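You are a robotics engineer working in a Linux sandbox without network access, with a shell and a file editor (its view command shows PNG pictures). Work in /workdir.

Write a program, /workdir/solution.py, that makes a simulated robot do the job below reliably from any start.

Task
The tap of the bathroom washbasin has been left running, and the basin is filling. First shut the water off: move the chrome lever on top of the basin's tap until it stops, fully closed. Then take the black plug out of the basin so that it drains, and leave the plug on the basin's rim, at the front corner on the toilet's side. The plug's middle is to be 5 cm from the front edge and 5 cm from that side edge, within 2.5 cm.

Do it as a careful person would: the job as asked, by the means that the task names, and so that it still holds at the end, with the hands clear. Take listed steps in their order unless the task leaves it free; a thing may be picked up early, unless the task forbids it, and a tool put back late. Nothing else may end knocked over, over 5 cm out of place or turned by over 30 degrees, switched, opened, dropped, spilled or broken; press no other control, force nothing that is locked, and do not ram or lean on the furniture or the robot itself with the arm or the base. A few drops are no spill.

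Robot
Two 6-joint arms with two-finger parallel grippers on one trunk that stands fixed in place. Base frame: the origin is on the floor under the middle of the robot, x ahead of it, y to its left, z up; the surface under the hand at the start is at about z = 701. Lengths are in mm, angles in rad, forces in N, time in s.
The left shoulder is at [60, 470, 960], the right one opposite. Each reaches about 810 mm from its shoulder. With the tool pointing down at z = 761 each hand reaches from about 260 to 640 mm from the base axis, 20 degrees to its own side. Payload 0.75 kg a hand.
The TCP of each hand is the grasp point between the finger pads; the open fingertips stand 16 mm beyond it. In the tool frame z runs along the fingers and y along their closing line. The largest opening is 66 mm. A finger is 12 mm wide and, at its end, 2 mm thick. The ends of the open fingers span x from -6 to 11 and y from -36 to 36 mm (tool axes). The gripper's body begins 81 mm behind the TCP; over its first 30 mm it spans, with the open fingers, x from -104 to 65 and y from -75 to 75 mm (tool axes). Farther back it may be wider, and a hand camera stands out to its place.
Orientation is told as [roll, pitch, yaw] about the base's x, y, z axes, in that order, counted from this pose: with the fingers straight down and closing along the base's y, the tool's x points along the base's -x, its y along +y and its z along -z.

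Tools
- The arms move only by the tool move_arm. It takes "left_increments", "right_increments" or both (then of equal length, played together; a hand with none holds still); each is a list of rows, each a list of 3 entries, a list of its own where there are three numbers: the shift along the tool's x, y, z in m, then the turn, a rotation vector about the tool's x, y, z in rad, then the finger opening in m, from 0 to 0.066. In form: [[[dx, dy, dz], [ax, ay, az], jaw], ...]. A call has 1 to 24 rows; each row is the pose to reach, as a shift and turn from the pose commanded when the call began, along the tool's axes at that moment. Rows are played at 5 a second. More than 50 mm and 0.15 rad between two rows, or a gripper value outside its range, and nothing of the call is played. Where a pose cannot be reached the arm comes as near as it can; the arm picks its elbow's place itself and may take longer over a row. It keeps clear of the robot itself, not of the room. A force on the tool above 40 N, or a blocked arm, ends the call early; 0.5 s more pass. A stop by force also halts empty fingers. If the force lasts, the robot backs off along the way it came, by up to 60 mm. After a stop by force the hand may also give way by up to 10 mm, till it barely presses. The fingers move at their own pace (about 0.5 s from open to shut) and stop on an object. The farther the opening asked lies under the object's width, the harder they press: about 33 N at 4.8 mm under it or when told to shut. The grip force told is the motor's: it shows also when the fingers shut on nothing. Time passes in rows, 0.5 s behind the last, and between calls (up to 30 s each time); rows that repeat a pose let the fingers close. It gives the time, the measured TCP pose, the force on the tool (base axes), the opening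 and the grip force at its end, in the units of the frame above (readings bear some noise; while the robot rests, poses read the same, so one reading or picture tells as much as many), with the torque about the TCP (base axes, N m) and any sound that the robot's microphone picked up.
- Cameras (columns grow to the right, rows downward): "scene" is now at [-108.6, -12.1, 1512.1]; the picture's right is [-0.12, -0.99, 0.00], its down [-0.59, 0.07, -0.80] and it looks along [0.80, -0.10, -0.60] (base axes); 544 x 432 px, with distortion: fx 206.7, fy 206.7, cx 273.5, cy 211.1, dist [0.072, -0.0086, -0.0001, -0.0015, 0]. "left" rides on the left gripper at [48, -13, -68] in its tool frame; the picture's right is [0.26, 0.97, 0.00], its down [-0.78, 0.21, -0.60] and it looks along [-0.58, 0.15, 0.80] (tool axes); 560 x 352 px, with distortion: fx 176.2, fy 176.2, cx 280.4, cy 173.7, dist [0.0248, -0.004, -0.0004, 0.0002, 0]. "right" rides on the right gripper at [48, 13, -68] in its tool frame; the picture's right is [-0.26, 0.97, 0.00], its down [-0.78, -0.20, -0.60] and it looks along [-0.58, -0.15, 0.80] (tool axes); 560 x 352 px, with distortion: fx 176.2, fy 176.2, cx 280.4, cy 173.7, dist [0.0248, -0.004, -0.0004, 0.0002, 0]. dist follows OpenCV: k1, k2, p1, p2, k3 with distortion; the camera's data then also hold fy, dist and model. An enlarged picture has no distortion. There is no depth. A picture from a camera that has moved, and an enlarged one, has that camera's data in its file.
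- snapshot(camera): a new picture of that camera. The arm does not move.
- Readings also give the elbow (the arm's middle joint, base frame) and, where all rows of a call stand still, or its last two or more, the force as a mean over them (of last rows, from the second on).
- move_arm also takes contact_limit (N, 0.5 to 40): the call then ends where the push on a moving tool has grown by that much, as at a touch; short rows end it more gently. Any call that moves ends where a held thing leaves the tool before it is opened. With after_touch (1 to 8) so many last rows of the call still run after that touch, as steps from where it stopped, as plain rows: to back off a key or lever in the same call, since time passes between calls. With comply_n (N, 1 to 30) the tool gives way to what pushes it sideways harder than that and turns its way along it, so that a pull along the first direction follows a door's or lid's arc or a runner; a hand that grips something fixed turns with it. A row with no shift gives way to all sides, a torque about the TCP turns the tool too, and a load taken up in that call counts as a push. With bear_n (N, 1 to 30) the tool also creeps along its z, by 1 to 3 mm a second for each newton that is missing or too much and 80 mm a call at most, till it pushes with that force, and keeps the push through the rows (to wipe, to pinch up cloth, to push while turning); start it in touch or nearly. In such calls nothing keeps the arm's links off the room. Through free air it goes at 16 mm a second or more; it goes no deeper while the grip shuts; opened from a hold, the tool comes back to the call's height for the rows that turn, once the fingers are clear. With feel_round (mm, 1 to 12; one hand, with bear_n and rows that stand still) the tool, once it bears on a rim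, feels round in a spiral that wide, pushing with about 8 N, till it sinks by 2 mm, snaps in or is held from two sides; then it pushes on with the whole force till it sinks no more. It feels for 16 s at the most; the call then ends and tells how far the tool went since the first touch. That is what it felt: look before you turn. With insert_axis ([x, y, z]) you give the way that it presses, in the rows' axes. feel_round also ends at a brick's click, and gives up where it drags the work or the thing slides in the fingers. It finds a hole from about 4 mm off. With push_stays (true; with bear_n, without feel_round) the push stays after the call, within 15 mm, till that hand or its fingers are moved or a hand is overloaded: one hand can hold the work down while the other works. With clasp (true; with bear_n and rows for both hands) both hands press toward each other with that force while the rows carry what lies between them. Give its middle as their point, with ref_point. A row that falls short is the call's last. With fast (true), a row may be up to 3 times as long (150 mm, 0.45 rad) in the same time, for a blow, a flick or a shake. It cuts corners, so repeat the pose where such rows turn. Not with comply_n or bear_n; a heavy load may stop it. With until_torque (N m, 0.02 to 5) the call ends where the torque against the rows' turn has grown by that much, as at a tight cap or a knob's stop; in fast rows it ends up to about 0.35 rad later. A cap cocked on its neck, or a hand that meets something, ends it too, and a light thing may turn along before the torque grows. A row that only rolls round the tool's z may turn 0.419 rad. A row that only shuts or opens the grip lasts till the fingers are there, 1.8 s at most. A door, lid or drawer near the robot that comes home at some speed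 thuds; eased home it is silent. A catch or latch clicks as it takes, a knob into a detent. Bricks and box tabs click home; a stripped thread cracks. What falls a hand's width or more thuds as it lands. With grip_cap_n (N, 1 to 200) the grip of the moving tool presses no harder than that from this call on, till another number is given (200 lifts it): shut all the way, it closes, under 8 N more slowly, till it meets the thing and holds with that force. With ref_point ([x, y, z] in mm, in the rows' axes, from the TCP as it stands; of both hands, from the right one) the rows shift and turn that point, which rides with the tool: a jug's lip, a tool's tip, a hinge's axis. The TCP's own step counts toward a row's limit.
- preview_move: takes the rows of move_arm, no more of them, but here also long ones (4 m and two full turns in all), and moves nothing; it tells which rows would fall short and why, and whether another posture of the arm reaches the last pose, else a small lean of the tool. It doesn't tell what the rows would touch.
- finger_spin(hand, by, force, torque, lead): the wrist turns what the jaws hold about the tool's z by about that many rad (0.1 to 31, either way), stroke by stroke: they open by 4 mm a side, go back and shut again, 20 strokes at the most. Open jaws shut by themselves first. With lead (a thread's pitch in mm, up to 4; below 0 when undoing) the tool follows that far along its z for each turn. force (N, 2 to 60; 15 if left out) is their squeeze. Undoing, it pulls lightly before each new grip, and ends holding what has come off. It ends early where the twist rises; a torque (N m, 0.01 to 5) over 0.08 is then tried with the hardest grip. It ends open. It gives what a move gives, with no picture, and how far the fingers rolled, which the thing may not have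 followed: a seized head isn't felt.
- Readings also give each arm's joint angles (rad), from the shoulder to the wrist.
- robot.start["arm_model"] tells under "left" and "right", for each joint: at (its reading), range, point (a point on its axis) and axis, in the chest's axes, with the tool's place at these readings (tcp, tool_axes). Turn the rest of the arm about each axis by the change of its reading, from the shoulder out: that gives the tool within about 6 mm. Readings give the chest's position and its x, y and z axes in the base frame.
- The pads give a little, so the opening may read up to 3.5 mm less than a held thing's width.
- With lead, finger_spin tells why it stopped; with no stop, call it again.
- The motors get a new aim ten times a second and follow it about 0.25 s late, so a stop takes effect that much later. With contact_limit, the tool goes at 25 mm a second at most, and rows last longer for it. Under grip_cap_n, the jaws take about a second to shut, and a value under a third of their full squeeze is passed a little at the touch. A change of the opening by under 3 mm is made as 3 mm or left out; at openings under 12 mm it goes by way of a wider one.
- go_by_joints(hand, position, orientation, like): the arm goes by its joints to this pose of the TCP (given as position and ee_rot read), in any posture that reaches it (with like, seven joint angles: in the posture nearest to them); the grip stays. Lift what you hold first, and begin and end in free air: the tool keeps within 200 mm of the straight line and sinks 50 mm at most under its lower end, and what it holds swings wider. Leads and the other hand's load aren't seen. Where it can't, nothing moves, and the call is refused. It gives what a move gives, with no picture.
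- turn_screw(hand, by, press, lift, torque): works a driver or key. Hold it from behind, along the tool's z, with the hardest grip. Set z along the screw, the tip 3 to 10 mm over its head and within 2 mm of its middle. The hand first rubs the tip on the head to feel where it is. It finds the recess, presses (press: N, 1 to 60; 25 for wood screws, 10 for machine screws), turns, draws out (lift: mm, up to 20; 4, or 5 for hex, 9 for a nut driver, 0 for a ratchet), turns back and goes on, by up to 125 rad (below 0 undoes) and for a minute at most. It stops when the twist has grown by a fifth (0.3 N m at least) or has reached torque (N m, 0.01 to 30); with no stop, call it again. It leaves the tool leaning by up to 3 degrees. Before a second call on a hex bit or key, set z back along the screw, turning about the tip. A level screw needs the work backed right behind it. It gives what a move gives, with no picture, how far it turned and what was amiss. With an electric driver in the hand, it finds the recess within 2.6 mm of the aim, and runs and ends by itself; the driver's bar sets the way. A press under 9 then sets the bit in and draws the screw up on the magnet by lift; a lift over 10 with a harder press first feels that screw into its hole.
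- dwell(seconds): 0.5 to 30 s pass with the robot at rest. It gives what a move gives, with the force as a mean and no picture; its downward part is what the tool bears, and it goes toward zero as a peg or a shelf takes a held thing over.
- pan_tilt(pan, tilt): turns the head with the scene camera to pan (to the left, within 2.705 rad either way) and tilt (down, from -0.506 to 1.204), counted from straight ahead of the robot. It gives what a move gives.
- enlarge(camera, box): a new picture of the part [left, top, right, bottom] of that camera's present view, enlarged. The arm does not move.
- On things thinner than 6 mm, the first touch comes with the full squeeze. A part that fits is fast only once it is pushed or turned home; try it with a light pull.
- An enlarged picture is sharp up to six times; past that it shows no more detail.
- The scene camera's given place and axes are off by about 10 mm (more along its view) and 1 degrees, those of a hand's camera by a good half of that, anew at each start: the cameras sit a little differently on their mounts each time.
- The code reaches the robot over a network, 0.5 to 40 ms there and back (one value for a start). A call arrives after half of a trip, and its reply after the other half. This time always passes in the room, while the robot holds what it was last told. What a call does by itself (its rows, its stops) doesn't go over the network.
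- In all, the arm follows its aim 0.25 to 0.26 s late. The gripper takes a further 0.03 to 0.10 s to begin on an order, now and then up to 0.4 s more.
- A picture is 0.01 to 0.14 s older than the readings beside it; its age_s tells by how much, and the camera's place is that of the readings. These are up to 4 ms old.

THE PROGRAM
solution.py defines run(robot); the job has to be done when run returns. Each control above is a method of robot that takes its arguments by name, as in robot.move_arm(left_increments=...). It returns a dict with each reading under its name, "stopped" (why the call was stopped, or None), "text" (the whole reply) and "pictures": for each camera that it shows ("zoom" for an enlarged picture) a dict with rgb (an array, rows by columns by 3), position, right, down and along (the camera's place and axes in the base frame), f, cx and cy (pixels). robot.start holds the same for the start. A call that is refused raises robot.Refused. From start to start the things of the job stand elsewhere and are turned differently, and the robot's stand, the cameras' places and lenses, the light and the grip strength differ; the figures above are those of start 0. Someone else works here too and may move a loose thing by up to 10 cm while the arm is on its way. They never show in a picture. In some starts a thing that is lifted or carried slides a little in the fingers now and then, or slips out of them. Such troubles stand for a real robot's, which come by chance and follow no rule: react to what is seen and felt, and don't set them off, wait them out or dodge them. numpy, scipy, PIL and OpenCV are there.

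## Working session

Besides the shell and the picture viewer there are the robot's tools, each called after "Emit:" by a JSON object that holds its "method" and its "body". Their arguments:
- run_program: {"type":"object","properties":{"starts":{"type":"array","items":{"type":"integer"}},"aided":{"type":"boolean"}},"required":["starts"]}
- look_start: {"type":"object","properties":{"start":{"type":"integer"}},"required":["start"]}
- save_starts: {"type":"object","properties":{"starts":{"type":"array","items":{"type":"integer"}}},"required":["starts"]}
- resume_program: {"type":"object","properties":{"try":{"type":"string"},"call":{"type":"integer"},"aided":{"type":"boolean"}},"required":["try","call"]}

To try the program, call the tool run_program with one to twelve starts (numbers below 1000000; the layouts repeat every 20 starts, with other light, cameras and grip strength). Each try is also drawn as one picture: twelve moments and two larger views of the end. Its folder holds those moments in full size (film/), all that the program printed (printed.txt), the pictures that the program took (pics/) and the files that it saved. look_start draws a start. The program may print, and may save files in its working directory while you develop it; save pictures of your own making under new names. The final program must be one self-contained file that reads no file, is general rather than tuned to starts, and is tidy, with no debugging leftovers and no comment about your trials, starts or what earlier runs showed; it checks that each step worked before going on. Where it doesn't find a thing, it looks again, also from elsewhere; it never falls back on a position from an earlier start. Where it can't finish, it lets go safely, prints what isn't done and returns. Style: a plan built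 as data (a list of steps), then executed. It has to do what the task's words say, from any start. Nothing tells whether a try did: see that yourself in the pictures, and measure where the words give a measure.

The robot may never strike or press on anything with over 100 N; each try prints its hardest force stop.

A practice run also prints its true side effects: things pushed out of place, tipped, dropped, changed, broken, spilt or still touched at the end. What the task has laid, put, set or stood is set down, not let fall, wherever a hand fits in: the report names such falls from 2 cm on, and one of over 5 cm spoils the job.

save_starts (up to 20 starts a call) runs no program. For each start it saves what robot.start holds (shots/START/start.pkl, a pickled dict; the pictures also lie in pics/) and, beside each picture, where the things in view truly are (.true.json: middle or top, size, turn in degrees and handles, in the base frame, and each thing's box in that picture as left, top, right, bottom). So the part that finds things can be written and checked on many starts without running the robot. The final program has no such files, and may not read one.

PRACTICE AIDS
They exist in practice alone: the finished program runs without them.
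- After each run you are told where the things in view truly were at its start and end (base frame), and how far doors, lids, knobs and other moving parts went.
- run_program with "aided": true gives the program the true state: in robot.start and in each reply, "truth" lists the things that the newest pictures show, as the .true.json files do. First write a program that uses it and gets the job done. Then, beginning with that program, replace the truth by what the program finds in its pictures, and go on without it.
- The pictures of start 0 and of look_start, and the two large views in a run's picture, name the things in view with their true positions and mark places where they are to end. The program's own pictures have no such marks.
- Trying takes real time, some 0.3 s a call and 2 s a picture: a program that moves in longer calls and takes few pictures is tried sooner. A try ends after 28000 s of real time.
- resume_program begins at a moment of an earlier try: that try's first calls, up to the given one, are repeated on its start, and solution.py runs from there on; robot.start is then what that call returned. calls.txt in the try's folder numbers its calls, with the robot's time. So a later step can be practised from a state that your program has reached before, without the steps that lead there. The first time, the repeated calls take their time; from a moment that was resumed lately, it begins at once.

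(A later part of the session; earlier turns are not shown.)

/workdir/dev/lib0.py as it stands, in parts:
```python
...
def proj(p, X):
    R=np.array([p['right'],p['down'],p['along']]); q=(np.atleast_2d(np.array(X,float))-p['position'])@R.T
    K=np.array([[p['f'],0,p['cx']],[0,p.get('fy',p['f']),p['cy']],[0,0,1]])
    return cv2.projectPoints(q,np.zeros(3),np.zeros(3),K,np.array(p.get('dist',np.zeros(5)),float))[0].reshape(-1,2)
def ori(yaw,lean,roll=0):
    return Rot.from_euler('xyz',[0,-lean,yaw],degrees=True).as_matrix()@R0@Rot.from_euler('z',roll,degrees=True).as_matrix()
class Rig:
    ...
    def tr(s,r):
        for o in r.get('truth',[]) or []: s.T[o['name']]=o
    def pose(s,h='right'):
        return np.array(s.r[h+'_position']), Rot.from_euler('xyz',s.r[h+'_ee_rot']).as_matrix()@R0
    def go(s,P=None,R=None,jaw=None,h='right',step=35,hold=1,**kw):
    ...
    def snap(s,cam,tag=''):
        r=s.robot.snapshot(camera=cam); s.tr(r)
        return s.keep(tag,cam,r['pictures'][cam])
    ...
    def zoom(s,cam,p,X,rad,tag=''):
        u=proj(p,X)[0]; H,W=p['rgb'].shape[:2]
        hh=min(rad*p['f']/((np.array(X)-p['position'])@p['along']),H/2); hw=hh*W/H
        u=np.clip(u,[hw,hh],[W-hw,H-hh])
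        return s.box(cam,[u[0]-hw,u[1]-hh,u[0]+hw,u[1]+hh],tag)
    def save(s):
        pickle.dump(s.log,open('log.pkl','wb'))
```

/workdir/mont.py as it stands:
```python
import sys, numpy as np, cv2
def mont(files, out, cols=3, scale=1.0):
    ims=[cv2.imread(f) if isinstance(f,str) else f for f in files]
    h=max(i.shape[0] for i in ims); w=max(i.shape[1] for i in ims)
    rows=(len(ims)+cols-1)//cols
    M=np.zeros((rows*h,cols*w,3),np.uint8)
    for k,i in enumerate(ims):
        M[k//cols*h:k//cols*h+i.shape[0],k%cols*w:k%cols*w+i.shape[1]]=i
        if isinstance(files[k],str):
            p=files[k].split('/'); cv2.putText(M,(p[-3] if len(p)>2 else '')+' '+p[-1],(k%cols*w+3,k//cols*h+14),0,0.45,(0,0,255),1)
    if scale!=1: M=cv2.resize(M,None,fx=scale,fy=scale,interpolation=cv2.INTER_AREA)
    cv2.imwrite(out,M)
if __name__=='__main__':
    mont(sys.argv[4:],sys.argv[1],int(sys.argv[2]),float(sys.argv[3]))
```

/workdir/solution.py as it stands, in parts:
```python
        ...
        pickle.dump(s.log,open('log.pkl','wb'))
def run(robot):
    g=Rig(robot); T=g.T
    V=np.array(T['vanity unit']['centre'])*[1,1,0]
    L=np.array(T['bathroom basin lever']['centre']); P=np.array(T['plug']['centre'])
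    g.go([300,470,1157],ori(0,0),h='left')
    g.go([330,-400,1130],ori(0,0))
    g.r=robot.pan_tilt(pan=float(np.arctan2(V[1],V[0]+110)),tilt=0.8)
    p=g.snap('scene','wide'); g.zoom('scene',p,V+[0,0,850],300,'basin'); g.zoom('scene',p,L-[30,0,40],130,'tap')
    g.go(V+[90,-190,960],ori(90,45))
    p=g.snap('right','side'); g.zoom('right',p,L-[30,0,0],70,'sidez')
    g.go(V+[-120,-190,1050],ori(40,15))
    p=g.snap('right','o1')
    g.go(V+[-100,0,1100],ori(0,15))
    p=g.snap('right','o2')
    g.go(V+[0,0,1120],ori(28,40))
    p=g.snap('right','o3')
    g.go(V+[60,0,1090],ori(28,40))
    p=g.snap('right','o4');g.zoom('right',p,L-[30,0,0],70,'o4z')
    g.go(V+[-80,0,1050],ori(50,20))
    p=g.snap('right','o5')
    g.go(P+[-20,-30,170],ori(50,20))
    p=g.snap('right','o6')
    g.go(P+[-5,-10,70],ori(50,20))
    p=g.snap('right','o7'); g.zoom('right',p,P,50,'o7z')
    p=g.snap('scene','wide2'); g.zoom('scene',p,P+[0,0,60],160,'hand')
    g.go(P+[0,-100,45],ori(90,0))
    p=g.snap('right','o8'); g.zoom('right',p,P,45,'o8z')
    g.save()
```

```bash
cd /workdir; ls runs/003_start0/ runs/003_start0/pics | tr '\n' ' '; F=$(ls runs/003_start0/pics/*.png | tail -n +4); python3 mont.py pics/a.png 3 1 $(echo "$F" | sed -n 2,10p);  python3 mont.py pics/b.png 3 1 $(echo "$F" | sed -n '11,14p;16,18p')
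```

```text
runs/003_start0/: calls.txt film film.png log.pkl pics printed.txt solution.py  runs/003_start0/pics: 000_left.json 000_left.png 000_right.json 000_right.png 000_scene.json 000_scene.png 004_scene.json 004_scene.png 005_zoom.json 005_zoom.png 006_zoom.json 006_zoom.png 008_right.json 008_right.png 009_zoom.json 009_zoom.png 012_right.json 012_right.png 014_right.json 014_right.png 016_right.json 016_right.png 018_right.json 018_right.png 019_zoom.json 019_zoom.png 022_right.json 022_right.png 024_right.json 024_right.png 026_right.json 026_right.png 027_zoom.json 027_zoom.png 028_scene.json 028_scene.png 029_zoom.json 029_zoom.png 031_right.json 031_right.png 032_zoom.json 032_zoom.png 
```

View /workdir/pics/a.png

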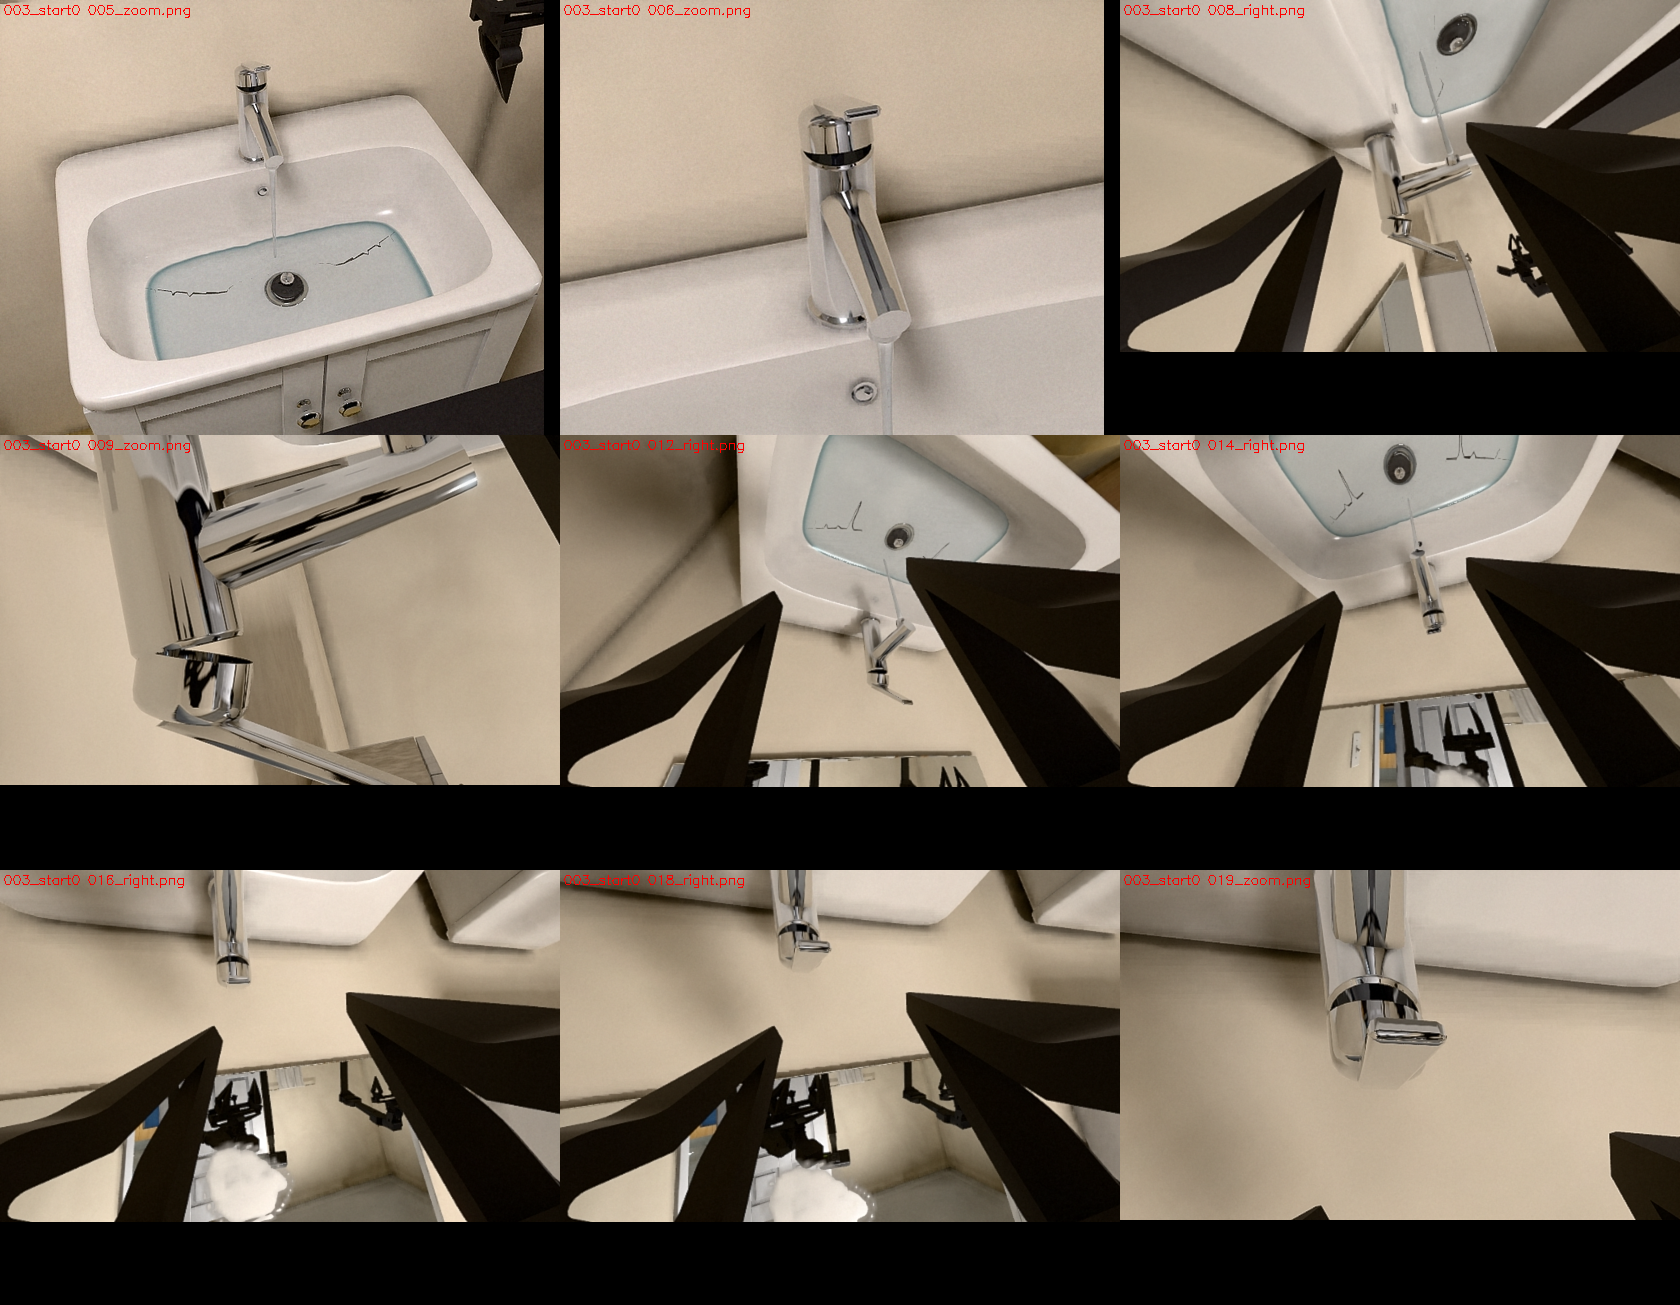

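View /workdir/pics/b.png

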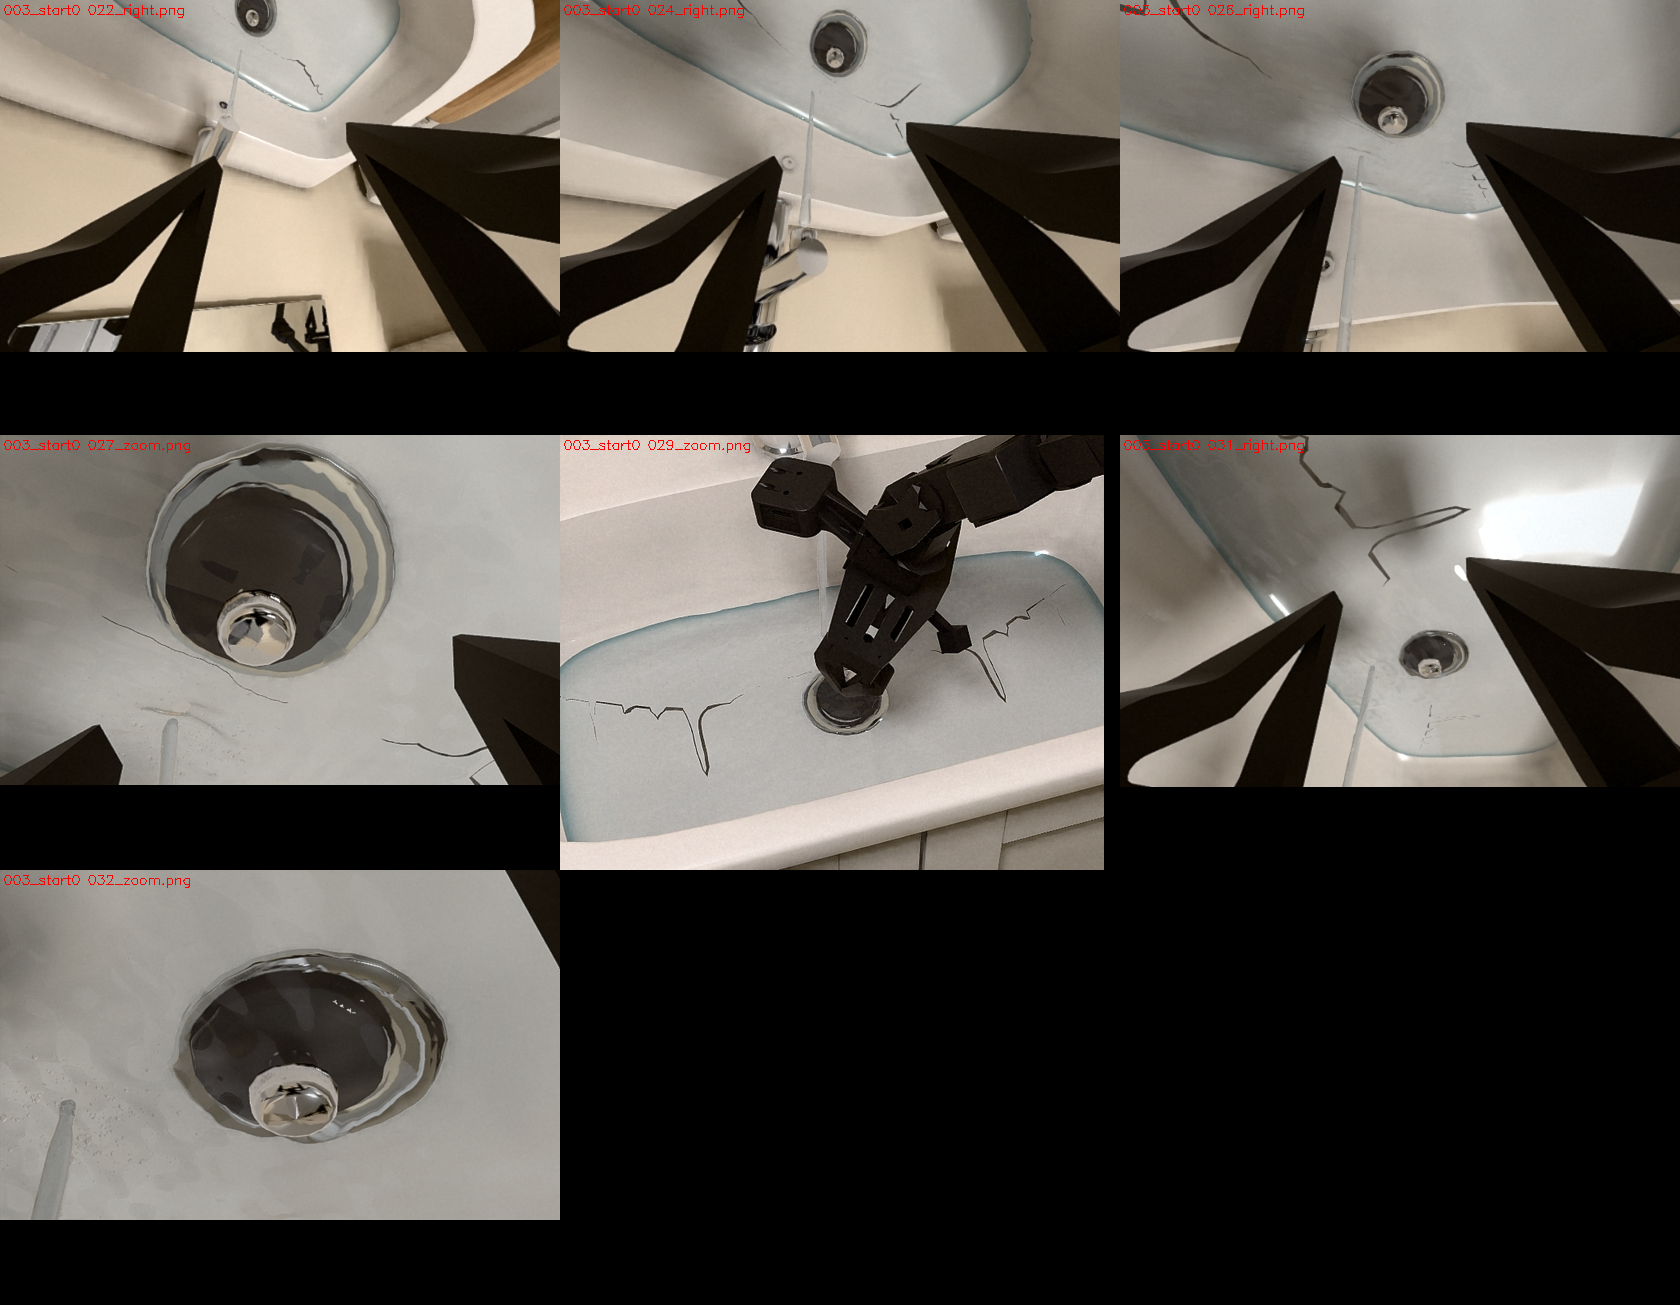

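```bash
cd /workdir; cat > dev/rect.py <<'E'
import sys; sys.path.insert(0,'/workdir/dev'); sys.path.insert(0,'/workdir')
from lib0 import *
from mont import mont
def rect(p,O,A,B,na,nb):
    a,b=np.meshgrid(np.arange(na),np.arange(nb))
    X=np.array(O,float)+a.reshape(-1,1)*np.array(A)+b.reshape(-1,1)*np.array(B)
    u=proj(p,X).reshape(nb,na,2).astype(np.float32)
    return cv2.remap(np.ascontiguousarray(p['rgb'][...,::-1]),u[...,0],u[...,1],cv2.INTER_CUBIC)
def grid(im,step,lab=None):
    im=im.copy()
    for x in range(0,im.shape[1],step):
        for y in range(0,im.shape[0],step): cv2.drawMarker(im,(x,y),(0,0,255),cv2.MARKER_CROSS,5,1)
    return im
if __name__=='__main__':
    L={e['tag']:e for e in pickle.load(open('runs/003_start0/log.pkl','rb'))}
    a=grid(rect(L['basin']['pic'],[750,170,840],[0,-1,0],[-1,0,0],700,550),50)
    b=grid(rect(L['side']['pic'],[700,-180,1075],[-.5,0,0],[0,0,-.5],500,550),50)
    mont([a,b],'pics/a.png',2)
E
python3 dev/rect.py
```

```text
(no output)
```

View /workdir/pics/a.png

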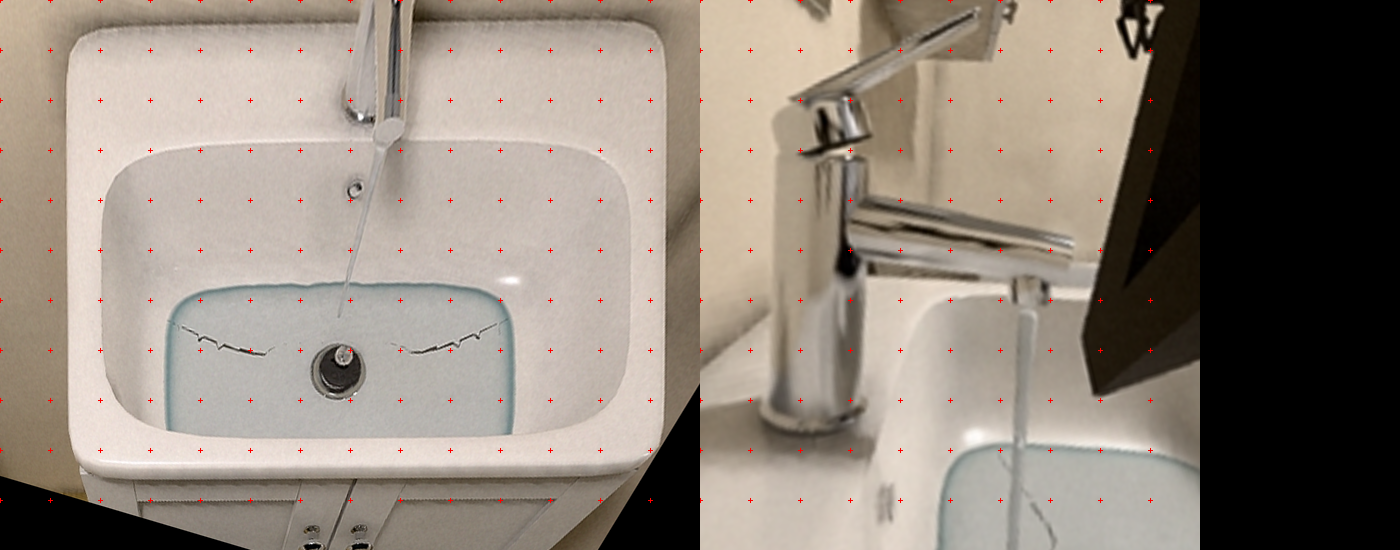

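```bash
cd /workdir; cat > dev/e2.py <<'E'
def run(robot):
    g=Rig(robot); T=g.T
    V=np.array(T['vanity unit']['centre'])*[1,1,0]
    L=np.array(T['bathroom basin lever']['pivot']); P=np.array(T['plug']['centre'])
    if g.pose('left')[0][1]<400: g.go([290,400,1130],ori(0,0),h='left')
    g.go([330,-420,1130],ori(0,0))
    g.r=robot.pan_tilt(pan=float(np.arctan2(V[1],V[0]+110)),tilt=0.85)
    p=g.snap('scene','wide'); g.zoom('scene',p,V+[-30,0,850],310,'basin'); g.zoom('scene',p,L-[30,0,40],130,'tap')
    g.zoom('scene',p,V+[-150,230,840],100,'corner')
    g.go(V+[-170,-30,1130],ori(15,0))
    q=g.snap('right','o1')
    g.go(L+[-75,0,110],ori(0,45),jaw=12,hold=2)
    g.go(L+[-75,0,95],ori(0,45),jaw=12,hold=2)
    g.zoom('scene',p,L-[50,0,-20],110,'above')
    for k in range(16):
        p0,Q=g.pose()
        r=g.go(p0-[0,0,6],Q,hold=3)
        g.zoom('scene',p,L-[50,0,-20],110,'press%d'%k) if k%4==3 else None
        g.tr(r)
        print('   ',r['right_position'],r['right_ee_rot'],r.get('right_mean force'),[o['now'] for o in r['truth'] if 'lever' in o['name']])
        if r['stopped']: print(r['text']); break
    g.go(L+[-90,0,120],ori(0,45))
    g.go([400,-420,1130],ori(0,0),jaw=66)
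    g.zoom('scene',p,L-[30,0,40],130,'tap2')
    g.save()
E
cat dev/lib0.py dev/e2.py > solution.py; sed -i 's/^def run(robot):/import builtins\n_f=[]\ndef print(*a):\n    open("out.txt","a").write(" ".join(map(str,a))+"\\n")\ndef run(robot):/' solution.py
```

```text
(no output)
```

Emit:
{"method": "run_program", "body": {"starts": [0,4,10], "aided": true}}

```text
start 0: the program ran to its end; ended at 34 s after 34 calls; force stops 0; side effects: none; picture: runs/004_start0/film.png
truly, at the start (base frame, mm): bathroom basin lever middle [628.0, -180.0, 991.0], turned to 20.0 degrees (shut 0.0, open 22.0); plug middle [475.0, -183.0, 714.0], turned 92.0 degrees; vanity unit middle [497.0, -180.0, 420.0], turned -90.0 degrees; medicine cabinet right door middle [529.0, 463.0, 1524.0], turned to 0.0 degrees (shut 0.0, open 105.0)
truly, at the end (base frame, mm): bathroom basin lever middle [623.0, -180.0, 986.0], turned to -0.0 degrees (shut 0.0, open 22.0); plug middle [475.0, -183.0, 714.0], turned 92.0 degrees; vanity unit middle [497.0, -180.0, 420.0], turned -90.0 degrees; medicine cabinet right door middle [529.0, 463.0, 1524.0], turned to 0.0 degrees (shut 0.0, open 105.0)
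truly, parts that move: bathroom basin lever turns from 0 (shut) to 22 (open) degrees: 20 at the start, -0 to 20 on the way, -0 at the end; medicine cabinet right door turns from 0 (shut) to 105 (open) degrees: 0 at the start, 0 to 0 on the way, 0 at the end; bathroom light switch turns from 0 (shut) to 50 (open) degrees: 50 at the start, 50 to 50 on the way, 50 at the end

start 4: the program ran to its end; ended at 36 s after 35 calls; force stops 0; side effects: none; picture: runs/004_start4/film.png
truly, at the start (base frame, mm): bathroom basin lever middle [578.0, -180.0, 991.0], turned to 20.0 degrees (shut 0.0, open 22.0); plug middle [421.0, -180.0, 714.0], turned 0.0 degrees; vanity unit middle [447.0, -180.0, 420.0], turned -90.0 degrees
truly, at the end (base frame, mm): bathroom basin lever middle [573.0, -180.0, 986.0], turned to -0.0 degrees (shut 0.0, open 22.0); plug middle [421.0, -180.0, 714.0], turned 0.0 degrees; vanity unit middle [447.0, -180.0, 420.0], turned -90.0 degrees; medicine cabinet right door middle [479.0, 463.0, 1524.0], turned to 0.0 degrees (shut 0.0, open 105.0)
truly, parts that move: bathroom basin lever turns from 0 (shut) to 22 (open) degrees: 20 at the start, -0 to 20 on the way, -0 at the end; medicine cabinet right door turns from 0 (shut) to 105 (open) degrees: 0 at the start, 0 to 0 on the way, 0 at the end

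start 10: the program ran to its end; ended at 34 s after 34 calls; force stops 0; side effects: none; picture: runs/004_start10/film.png
truly, at the start (base frame, mm): bathroom basin lever middle [678.0, -180.0, 991.0], turned to 20.0 degrees (shut 0.0, open 22.0); plug middle [521.0, -180.0, 714.0], turned 0.0 degrees; vanity unit middle [547.0, -180.0, 420.0], turned -90.0 degrees
truly, at the end (base frame, mm): bathroom basin lever middle [673.0, -180.0, 986.0], turned to -0.0 degrees (shut 0.0, open 22.0); plug middle [521.0, -180.0, 714.0], turned 0.0 degrees; vanity unit middle [547.0, -180.0, 420.0], turned -90.0 degrees
truly, parts that move: bathroom basin lever turns from 0 (shut) to 22 (open) degrees: 20 at the start, -0 to 20 on the way, -0 at the end
```

```bash
cd /workdir; for s in 0 4 10; do echo S$s; grep '^   ' runs/004_start$s/out.txt | cut -c1-100; done; python3 - <<'E'
import pickle,sys
sys.path.insert(0,'.')
from mont import mont
ims=[]
for s in (0,4,10):
    L={e['tag']:e for e in pickle.load(open(f'runs/004_start{s}/log.pkl','rb'))}
    ims+=[L[t]['pic']['rgb'][...,::-1] for t in ('corner','o1','press11','tap2')]
mont(ims,'pics/a.png',4,0.8)
E
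```

```text
S0
    [568.4, -177.9, 1071.0] [0.012, -0.8, -0.012] [3.19, 3.33, 8.01] [20.0]
    [568.9, -177.7, 1065.3] [0.014, -0.799, -0.012] [3.36, 3.21, 7.97] [20.0]
    [568.4, -178.2, 1058.6] [0.014, -0.797, -0.014] [3.47, 3.31, 7.72] [20.0]
    [568.8, -177.9, 1053.2] [0.014, -0.799, -0.016] [3.65, 2.86, 7.88] [20.0]
    [569.0, -178.0, 1046.7] [0.012, -0.799, -0.016] [3.47, 2.68, 7.44] [20.0]
    [569.1, -177.7, 1042.6] [0.014, -0.803, -0.012] [3.73, 3.23, 8.64] [18.1]
    [569.3, -177.5, 1037.2] [0.016, -0.803, -0.014] [3.0, 3.63, 8.86] [14.8]
    [569.8, -177.3, 1031.3] [0.014, -0.805, -0.012] [2.99, 3.61, 8.49] [11.0]
    [570.0, -177.0, 1026.3] [0.014, -0.805, -0.012] [2.62, 3.37, 8.86] [7.3]
    [569.4, -177.0, 1019.5] [0.016, -0.803, -0.012] [2.91, 3.73, 8.43] [2.3]
    [570.6, -176.8, 1016.4] [0.014, -0.81, -0.011] [3.96, 4.78, 10.51] [-0.0]
    [571.7, -176.8, 1015.9] [0.012, -0.822, -0.004] [8.5, 9.12, 16.03] [-0.0]
    [572.2, -176.9, 1015.7] [0.015, -0.834, -0.008] [8.04, 8.59, 18.92] [-0.0]
    [572.3, -177.1, 1015.6] [0.023, -0.843, -0.012] [6.72, 7.56, 20.77] [-0.0]
    [573.2, -176.8, 1015.4] [0.024, -0.853, -0.01] [6.19, 7.84, 24.07] [-0.0]
    [574.0, -177.0, 1014.9] [0.03, -0.864, -0.012] [5.77, 7.96, 27.39] [-0.0]
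S4
    [519.8, -178.9, 1069.0] [0.016, -0.799, -0.018] [0.46, 2.17, 6.69] [20.0]
    [520.2, -179.1, 1063.9] [0.016, -0.797, -0.016] [0.78, 1.71, 6.94] [20.0]
    [520.7, -179.1, 1057.6] [0.016, -0.797, -0.016] [1.06, 2.43, 6.43] [20.0]
    [520.9, -180.4, 1052.0] [0.014, -0.799, -0.016] [1.86, 2.77, 6.99] [19.9]
    [521.7, -179.7, 1048.2] [0.018, -0.803, -0.017] [1.08, 1.53, 7.71] [17.9]
    [521.0, -180.2, 1042.6] [0.018, -0.803, -0.017] [0.55, 2.06, 7.6] [14.2]
    [521.2, -180.1, 1036.5] [0.019, -0.805, -0.017] [0.62, 1.83, 7.79] [10.0]
    [520.7, -180.7, 1030.3] [0.017, -0.803, -0.017] [0.96, 1.82, 7.9] [5.3]
    [521.2, -180.2, 1024.2] [0.019, -0.804, -0.017] [0.68, 2.18, 7.61] [0.5]
    [522.4, -180.3, 1023.1] [0.019, -0.815, -0.014] [1.33, 4.02, 11.66] [-0.0]
    [523.6, -179.4, 1022.9] [0.021, -0.829, -0.008] [4.33, 7.55, 16.87] [-0.0]
    [524.1, -179.5, 1022.8] [0.03, -0.84, -0.016] [4.46, 7.48, 19.88] [-0.0]
    [524.7, -179.4, 1022.5] [0.037, -0.85, -0.019] [4.49, 7.55, 23.23] [-0.0]
    [525.5, -179.2, 1022.3] [0.042, -0.862, -0.021] [4.88, 7.71, 28.03] [-0.0]
    [526.0, -179.1, 1022.2] [0.049, -0.873, -0.026] [3.33, 6.22, 30.05] [-0.0]
    [526.2, -179.0, 1022.0] [0.051, -0.883, -0.023] [5.23, 8.54, 34.26] [-0.0]
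S10
    [620.2, -178.1, 1054.2] [-0.002, -0.778, 0.002] [17.66, 13.14, 7.59] [20.0]
    [620.7, -177.8, 1048.0] [-0.004, -0.779, 0.005] [18.94, 14.62, 7.89] [17.9]
    [620.5, -177.9, 1040.7] [-0.003, -0.776, 0.003] [20.72, 15.43, 7.51] [13.3]
    [620.6, -177.7, 1035.8] [-0.003, -0.779, 0.003] [19.45, 15.1, 7.48] [9.8]
    [620.7, -177.6, 1029.9] [-0.003, -0.779, 0.005] [19.32, 14.59, 7.02] [5.4]
    [620.6, -178.1, 1023.9] [-0.002, -0.779, 0.001] [17.58, 13.02, 5.61] [0.7]
    [621.1, -178.0, 1022.8] [0.002, -0.787, 0.0] [19.12, 14.67, 9.03] [-0.0]
    [621.3, -178.0, 1022.6] [0.009, -0.798, -0.003] [18.18, 14.16, 10.59] [-0.0]
    [621.4, -178.1, 1022.4] [0.017, -0.806, -0.011] [16.09, 13.03, 12.41] [-0.0]
    [621.6, -178.2, 1022.3] [0.021, -0.817, -0.011] [15.24, 12.22, 14.32] [-0.0]
    [621.8, -178.3, 1022.1] [0.024, -0.826, -0.012] [13.99, 11.51, 16.73] [-0.0]
    [621.7, -178.4, 1022.0] [0.03, -0.836, -0.01] [12.72, 11.27, 18.75] [-0.0]
    [622.2, -178.4, 1021.9] [0.034, -0.846, -0.014] [11.49, 10.2, 20.23] [-0.0]
    [622.2, -178.5, 1021.8] [0.04, -0.855, -0.017] [10.52, 10.17, 23.15] [-0.0]
    [622.7, -178.3, 1021.6] [0.044, -0.866, -0.019] [10.82, 9.95, 25.48] [-0.0]
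    [622.9, -178.4, 1021.4] [0.049, -0.876, -0.021] [12.1, 10.62, 28.26] [-0.0]
```

View /workdir/pics/a.png

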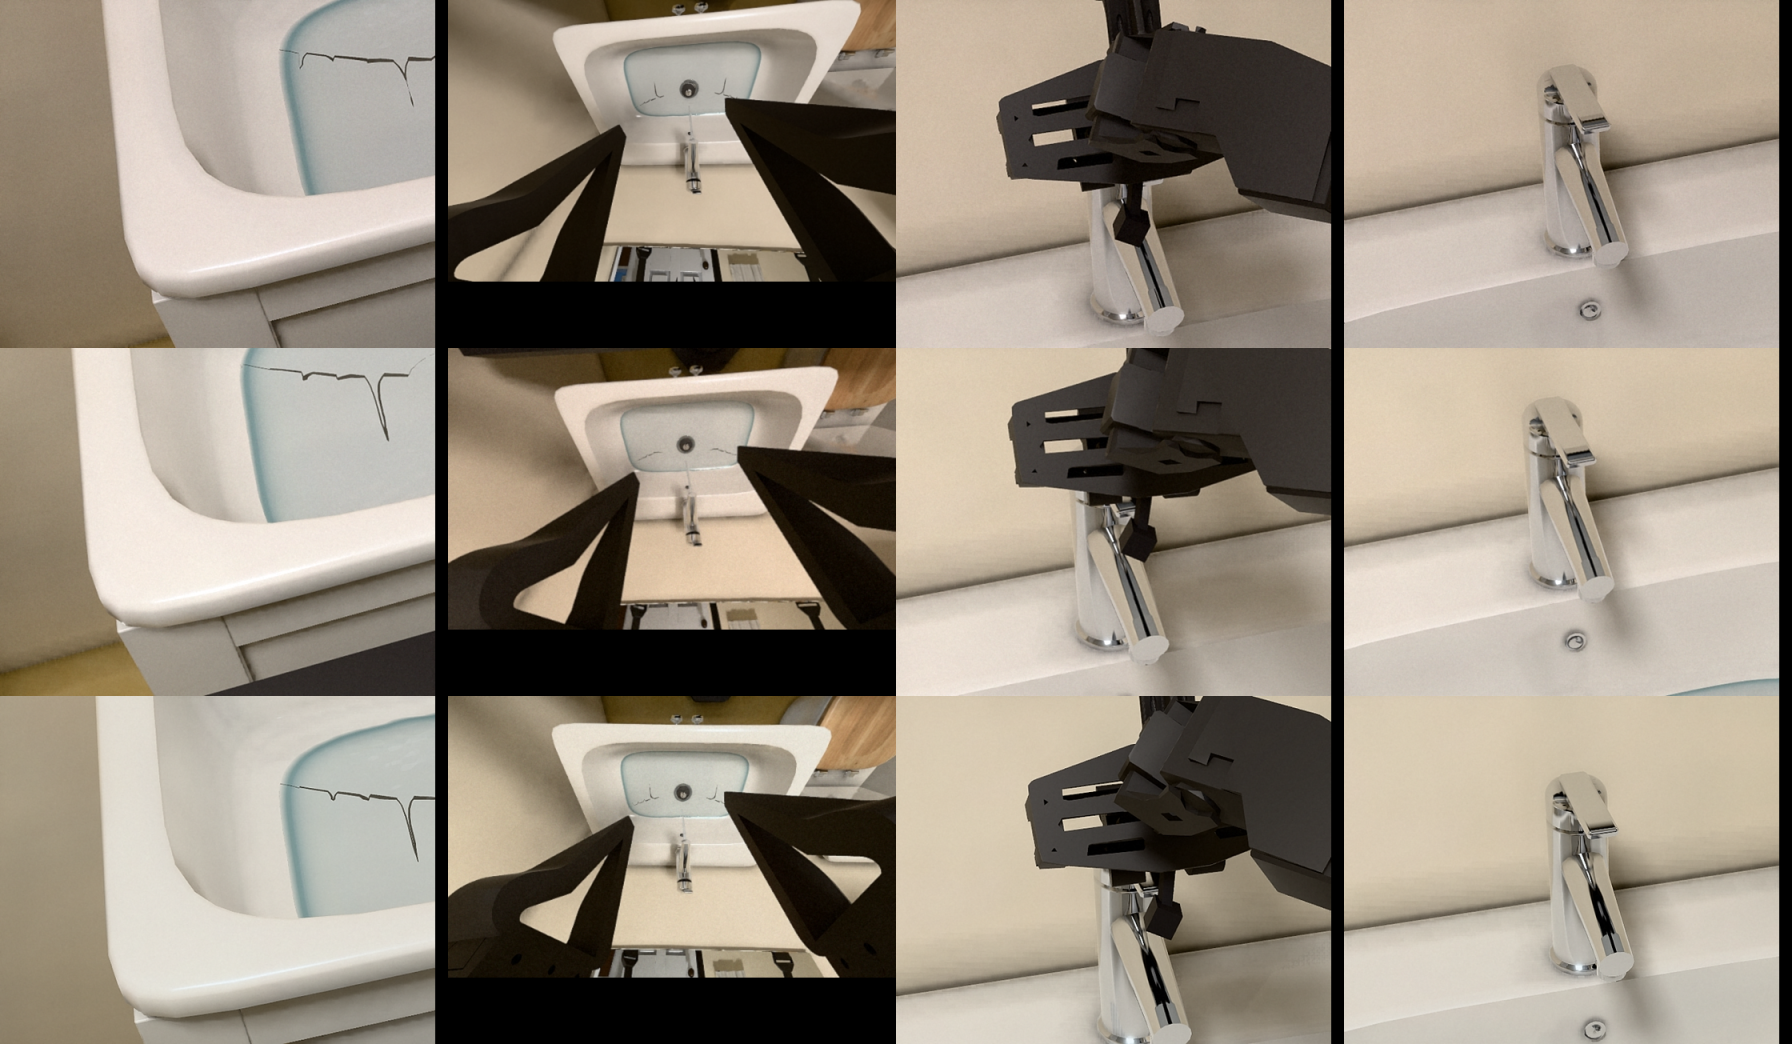

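```bash
cd /workdir; cat > dev/ba.py <<'E'
import sys; sys.path.insert(0,'/workdir/dev'); sys.path.insert(0,'/workdir')
from lib0 import *
from mont import mont
from scipy.optimize import least_squares
from scipy.ndimage import map_coordinates, gaussian_filter
def moved(p,d):
    q=dict(p); Q=Rot.from_rotvec(d[3:6],degrees=True).as_matrix()
    q['position']=p['position']+d[:3]
    for k in('right','down','along'): q[k]=Q@p[k]
    return q
names='ic ia ib n front back rc r t rb'.split()
m0=np.array([-38,148,265,4.5,-220,220,35,10,30,8.])
TH=None
def model(m,C):
    ic,a,b,n,fr,bk,rc,r,t,rb=m
    s=np.linspace(0,2*np.pi,120,endpoint=False)
    def se(s):
        c,sn=np.cos(s),np.sin(s); k=(abs(c)**n+abs(sn)**n)**(-1/n)
        return np.c_[ic+a*c*k,b*sn*k,0*s]
    X=se(s); T=se(s+1e-3)-X; T/=np.linalg.norm(T,axis=1)[:,None]
    N=np.c_[T[:,1],-T[:,0],0*s]
    P=[];O=[]
    cs=[(bk-rc,300-rc),(fr+rc,300-rc),(fr+rc,-300+rc),(bk-rc,-300+rc)]
    for i in range(4):
        for u in (0.15,0.38,0.62,0.85):
            an=(i+u)*np.pi/2; P.append(cs[i]);O.append((np.cos(an),np.sin(an)))
        if i==3: continue
        an=(i+1)*np.pi/2
        for u in np.linspace(0,1,28):
            P.append(np.array(cs[i])*(1-u)+np.array(cs[(i+1)%4])*u);O.append((np.cos(an),np.sin(an)))
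    P=np.c_[np.array(P),np.zeros(len(P))];O=np.c_[np.array(O),np.zeros(len(O))]
    out=((C-P)*O).sum(1)>rc
    rr=np.where(out,rb,r)[:,None]
    c=P+O*(rc-rr); c[:,2]=np.where(out,-t+rb,-r)
    h=((C-c)*O).sum(1); v=C[2]-c[:,2]; l=np.hypot(h,v)
    nn=O*(v/l)[:,None]; nn[:,2]=-h/l
    Y=c+rr*nn
    return np.r_[X,Y],np.r_[T,np.c_[-O[:,1],O[:,0],0*h]],np.r_[N,-O]
def edges(p,G,D,X,T,N,L):
    u=proj(p,X); t=proj(p,X+T)-u; t/=np.linalg.norm(t,axis=1)[:,None]
    n=np.c_[t[:,1],-t[:,0]]; n*=np.sign(((proj(p,X+N)-u)*n).sum(1))[:,None]
    s=np.arange(-L-1,L+1.01,.25)
    S=u[:,None,None]+s[None,:,None,None]*n[:,None,None]+np.arange(-2,3)[None,None,:,None]*t[:,None,None]
    I=map_coordinates(G,[S[...,1],S[...,0]],order=3,mode='nearest').mean(2)
    d=I[:,4:]-I[:,:-4]; s=s[2:-2]
    bad=map_coordinates(D,[S[:,2:-2,2,1],S[:,2:-2,2,0]],order=0,cval=1)>0
    d[bad]=0
    k=(np.sqrt(np.maximum(d,0))*np.exp(-s**2/(2*(L*1.5)**2))).argmax(1); st=d[np.arange(len(k)),k]
    ok=(st>0.008)&(abs(s[k])<L)&~bad[:,len(s)//2-6:len(s)//2+7].any(1)
    return u+n*s[k][:,None],n,ok
if __name__=='__main__':
    import glob
    E=[]
    for f in sys.argv[1:]:
        for e in pickle.load(open(f+'/log.pkl','rb')):
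            if e['tag'] in('basin','corner','o1'):
                p=dict(e['pic']); V=np.array(e['T']['vanity unit']['centre'])+[0,0,420]
                p['position']=p['position']-V
                g=p['rgb'].astype(float).mean(2)
                E.append(dict(f=f,tag=e['tag'],key=(f,e['cam']),p=p,G=np.log(gaussian_filter(g,.7)+20),D=cv2.dilate(cv2.morphologyEx((g<35).astype(np.uint8),cv2.MORPH_OPEN,np.ones((3,3))),np.ones((7,7)))))
    keys=sorted({e['key'] for e in E}); d={k:np.zeros(6) for k in keys}; m=m0.copy()
    for e in E:
        if e['tag']=='corner': continue
        p=e['p']; X,T,N=model(m,p['position']); G=gaussian_filter(e['G'],1.5); gy,gx=np.gradient(G)
        u=proj(p,X); n=proj(p,X+N)-u; n/=np.linalg.norm(n,axis=1)[:,None]
        best=(-1,)
        rng=np.random.default_rng(0)
        for w in rng.normal(size=(3000,3))*(3 if e['tag']=='o1' else 1):
            dd=np.r_[0,0,0,w]; u=proj(moved(p,dd),X)[:,::-1].T
            sc=np.clip(map_coordinates(gx,u,order=0)*n[:,0]+map_coordinates(gy,u,order=0)*n[:,1],0,.025).mean()
            if sc>best[0]: best=(sc,dd)
        d[e['key']]=best[1]
    for L in (9,6,4,3,2.5,2):
        for e in E:
            p=moved(e['p'],d[e['key']]); e['m']=edges(p,e['G'],e['D'],*model(m,p['position']),L*(1.5 if e['tag']=='corner' else 1))
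        def res(x):
            m=x[:len(m0)]; R=[(m-m0)/[20,20,20,2,20,20,10,5,10,5]]
            for i,k in enumerate(keys): R.append(x[len(m0)+6*i:][:6]/([10]*3+[1 if k[1]=='scene' else 4]*3)*.3)
            for e in E:
                p=moved(e['p'],x[len(m0)+6*keys.index(e['key']):][:6]); u,n,ok=e['m']
                e['res']=((proj(p,model(m,p['position'])[0])-u)*n).sum(1); R.append(e['res'][ok])
            return np.concatenate(R)
        s=least_squares(res,np.r_[m,np.concatenate([d[k] for k in keys])],loss='cauchy',f_scale=L/4,max_nfev=15,x_scale='jac')
        m=s.x[:len(m0)]
        for i,k in enumerate(keys): d[k]=s.x[len(m0)+6*i:][:6]
    print(dict(zip(names,np.round(m,2).tolist())))
    for k in keys: print(k,np.round(d[k],1))
    ims=[]
    for e in E:
        u,n,ok=e['m']; print(e['tag'],ok.sum(),np.round(np.median(abs(e['res'][ok])),2),end='; ')
        im=cv2.resize(e['p']['rgb'][...,::-1],None,fx=2,fy=2); p=moved(e['p'],d[e['key']])
        for v,o in zip(proj(p,model(m,p['position'])[0]),ok):
            if abs(v).max()<2000: cv2.circle(im,(int(v[0]*2+1),int(v[1]*2+1)),1,(0,160,0) if o else (0,0,255),-1)
        ims.append(im)
    mont(ims[:3],'pics/a.png',2,0.7)
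E
time python3 dev/ba.py runs/004_start{0,4,10}
```

```text
{'ic': -42.56, 'ia': 147.07, 'ib': 265.58, 'n': 4.7, 'front': -220.16, 'back': 217.69, 'rc': 43.97, 'r': -1.48, 't': 22.52, 'rb': 7.85}
('runs/004_start0', 'right') [ 4.1  9.  -2.  -2.6 -3.4 -4.4]
('runs/004_start0', 'scene') [ 5.1 14.4 16.8  0.4  1.2 -0.3]
('runs/004_start10', 'right') [ 1.4 -1.6 10.5 -0.5 -0.5  0.6]
('runs/004_start10', 'scene') [20.   9.4 -6.2 -0.5  0.   0.6]
('runs/004_start4', 'right') [ 1.5 -4.2  4.   0.3 -0.3 -3.5]
('runs/004_start4', 'scene') [-2.7  6.6 -2.5 -0.7  1.   0.5]
basin 219 0.23; corner 48 0.25; o1 147 0.05; basin 219 0.23; corner 46 0.29; o1 148 0.22; basin 219 0.25; corner 52 0.24; o1 147 0.23; 
real	0m14.301s
user	0m18.244s
sys	0m0.202s
```

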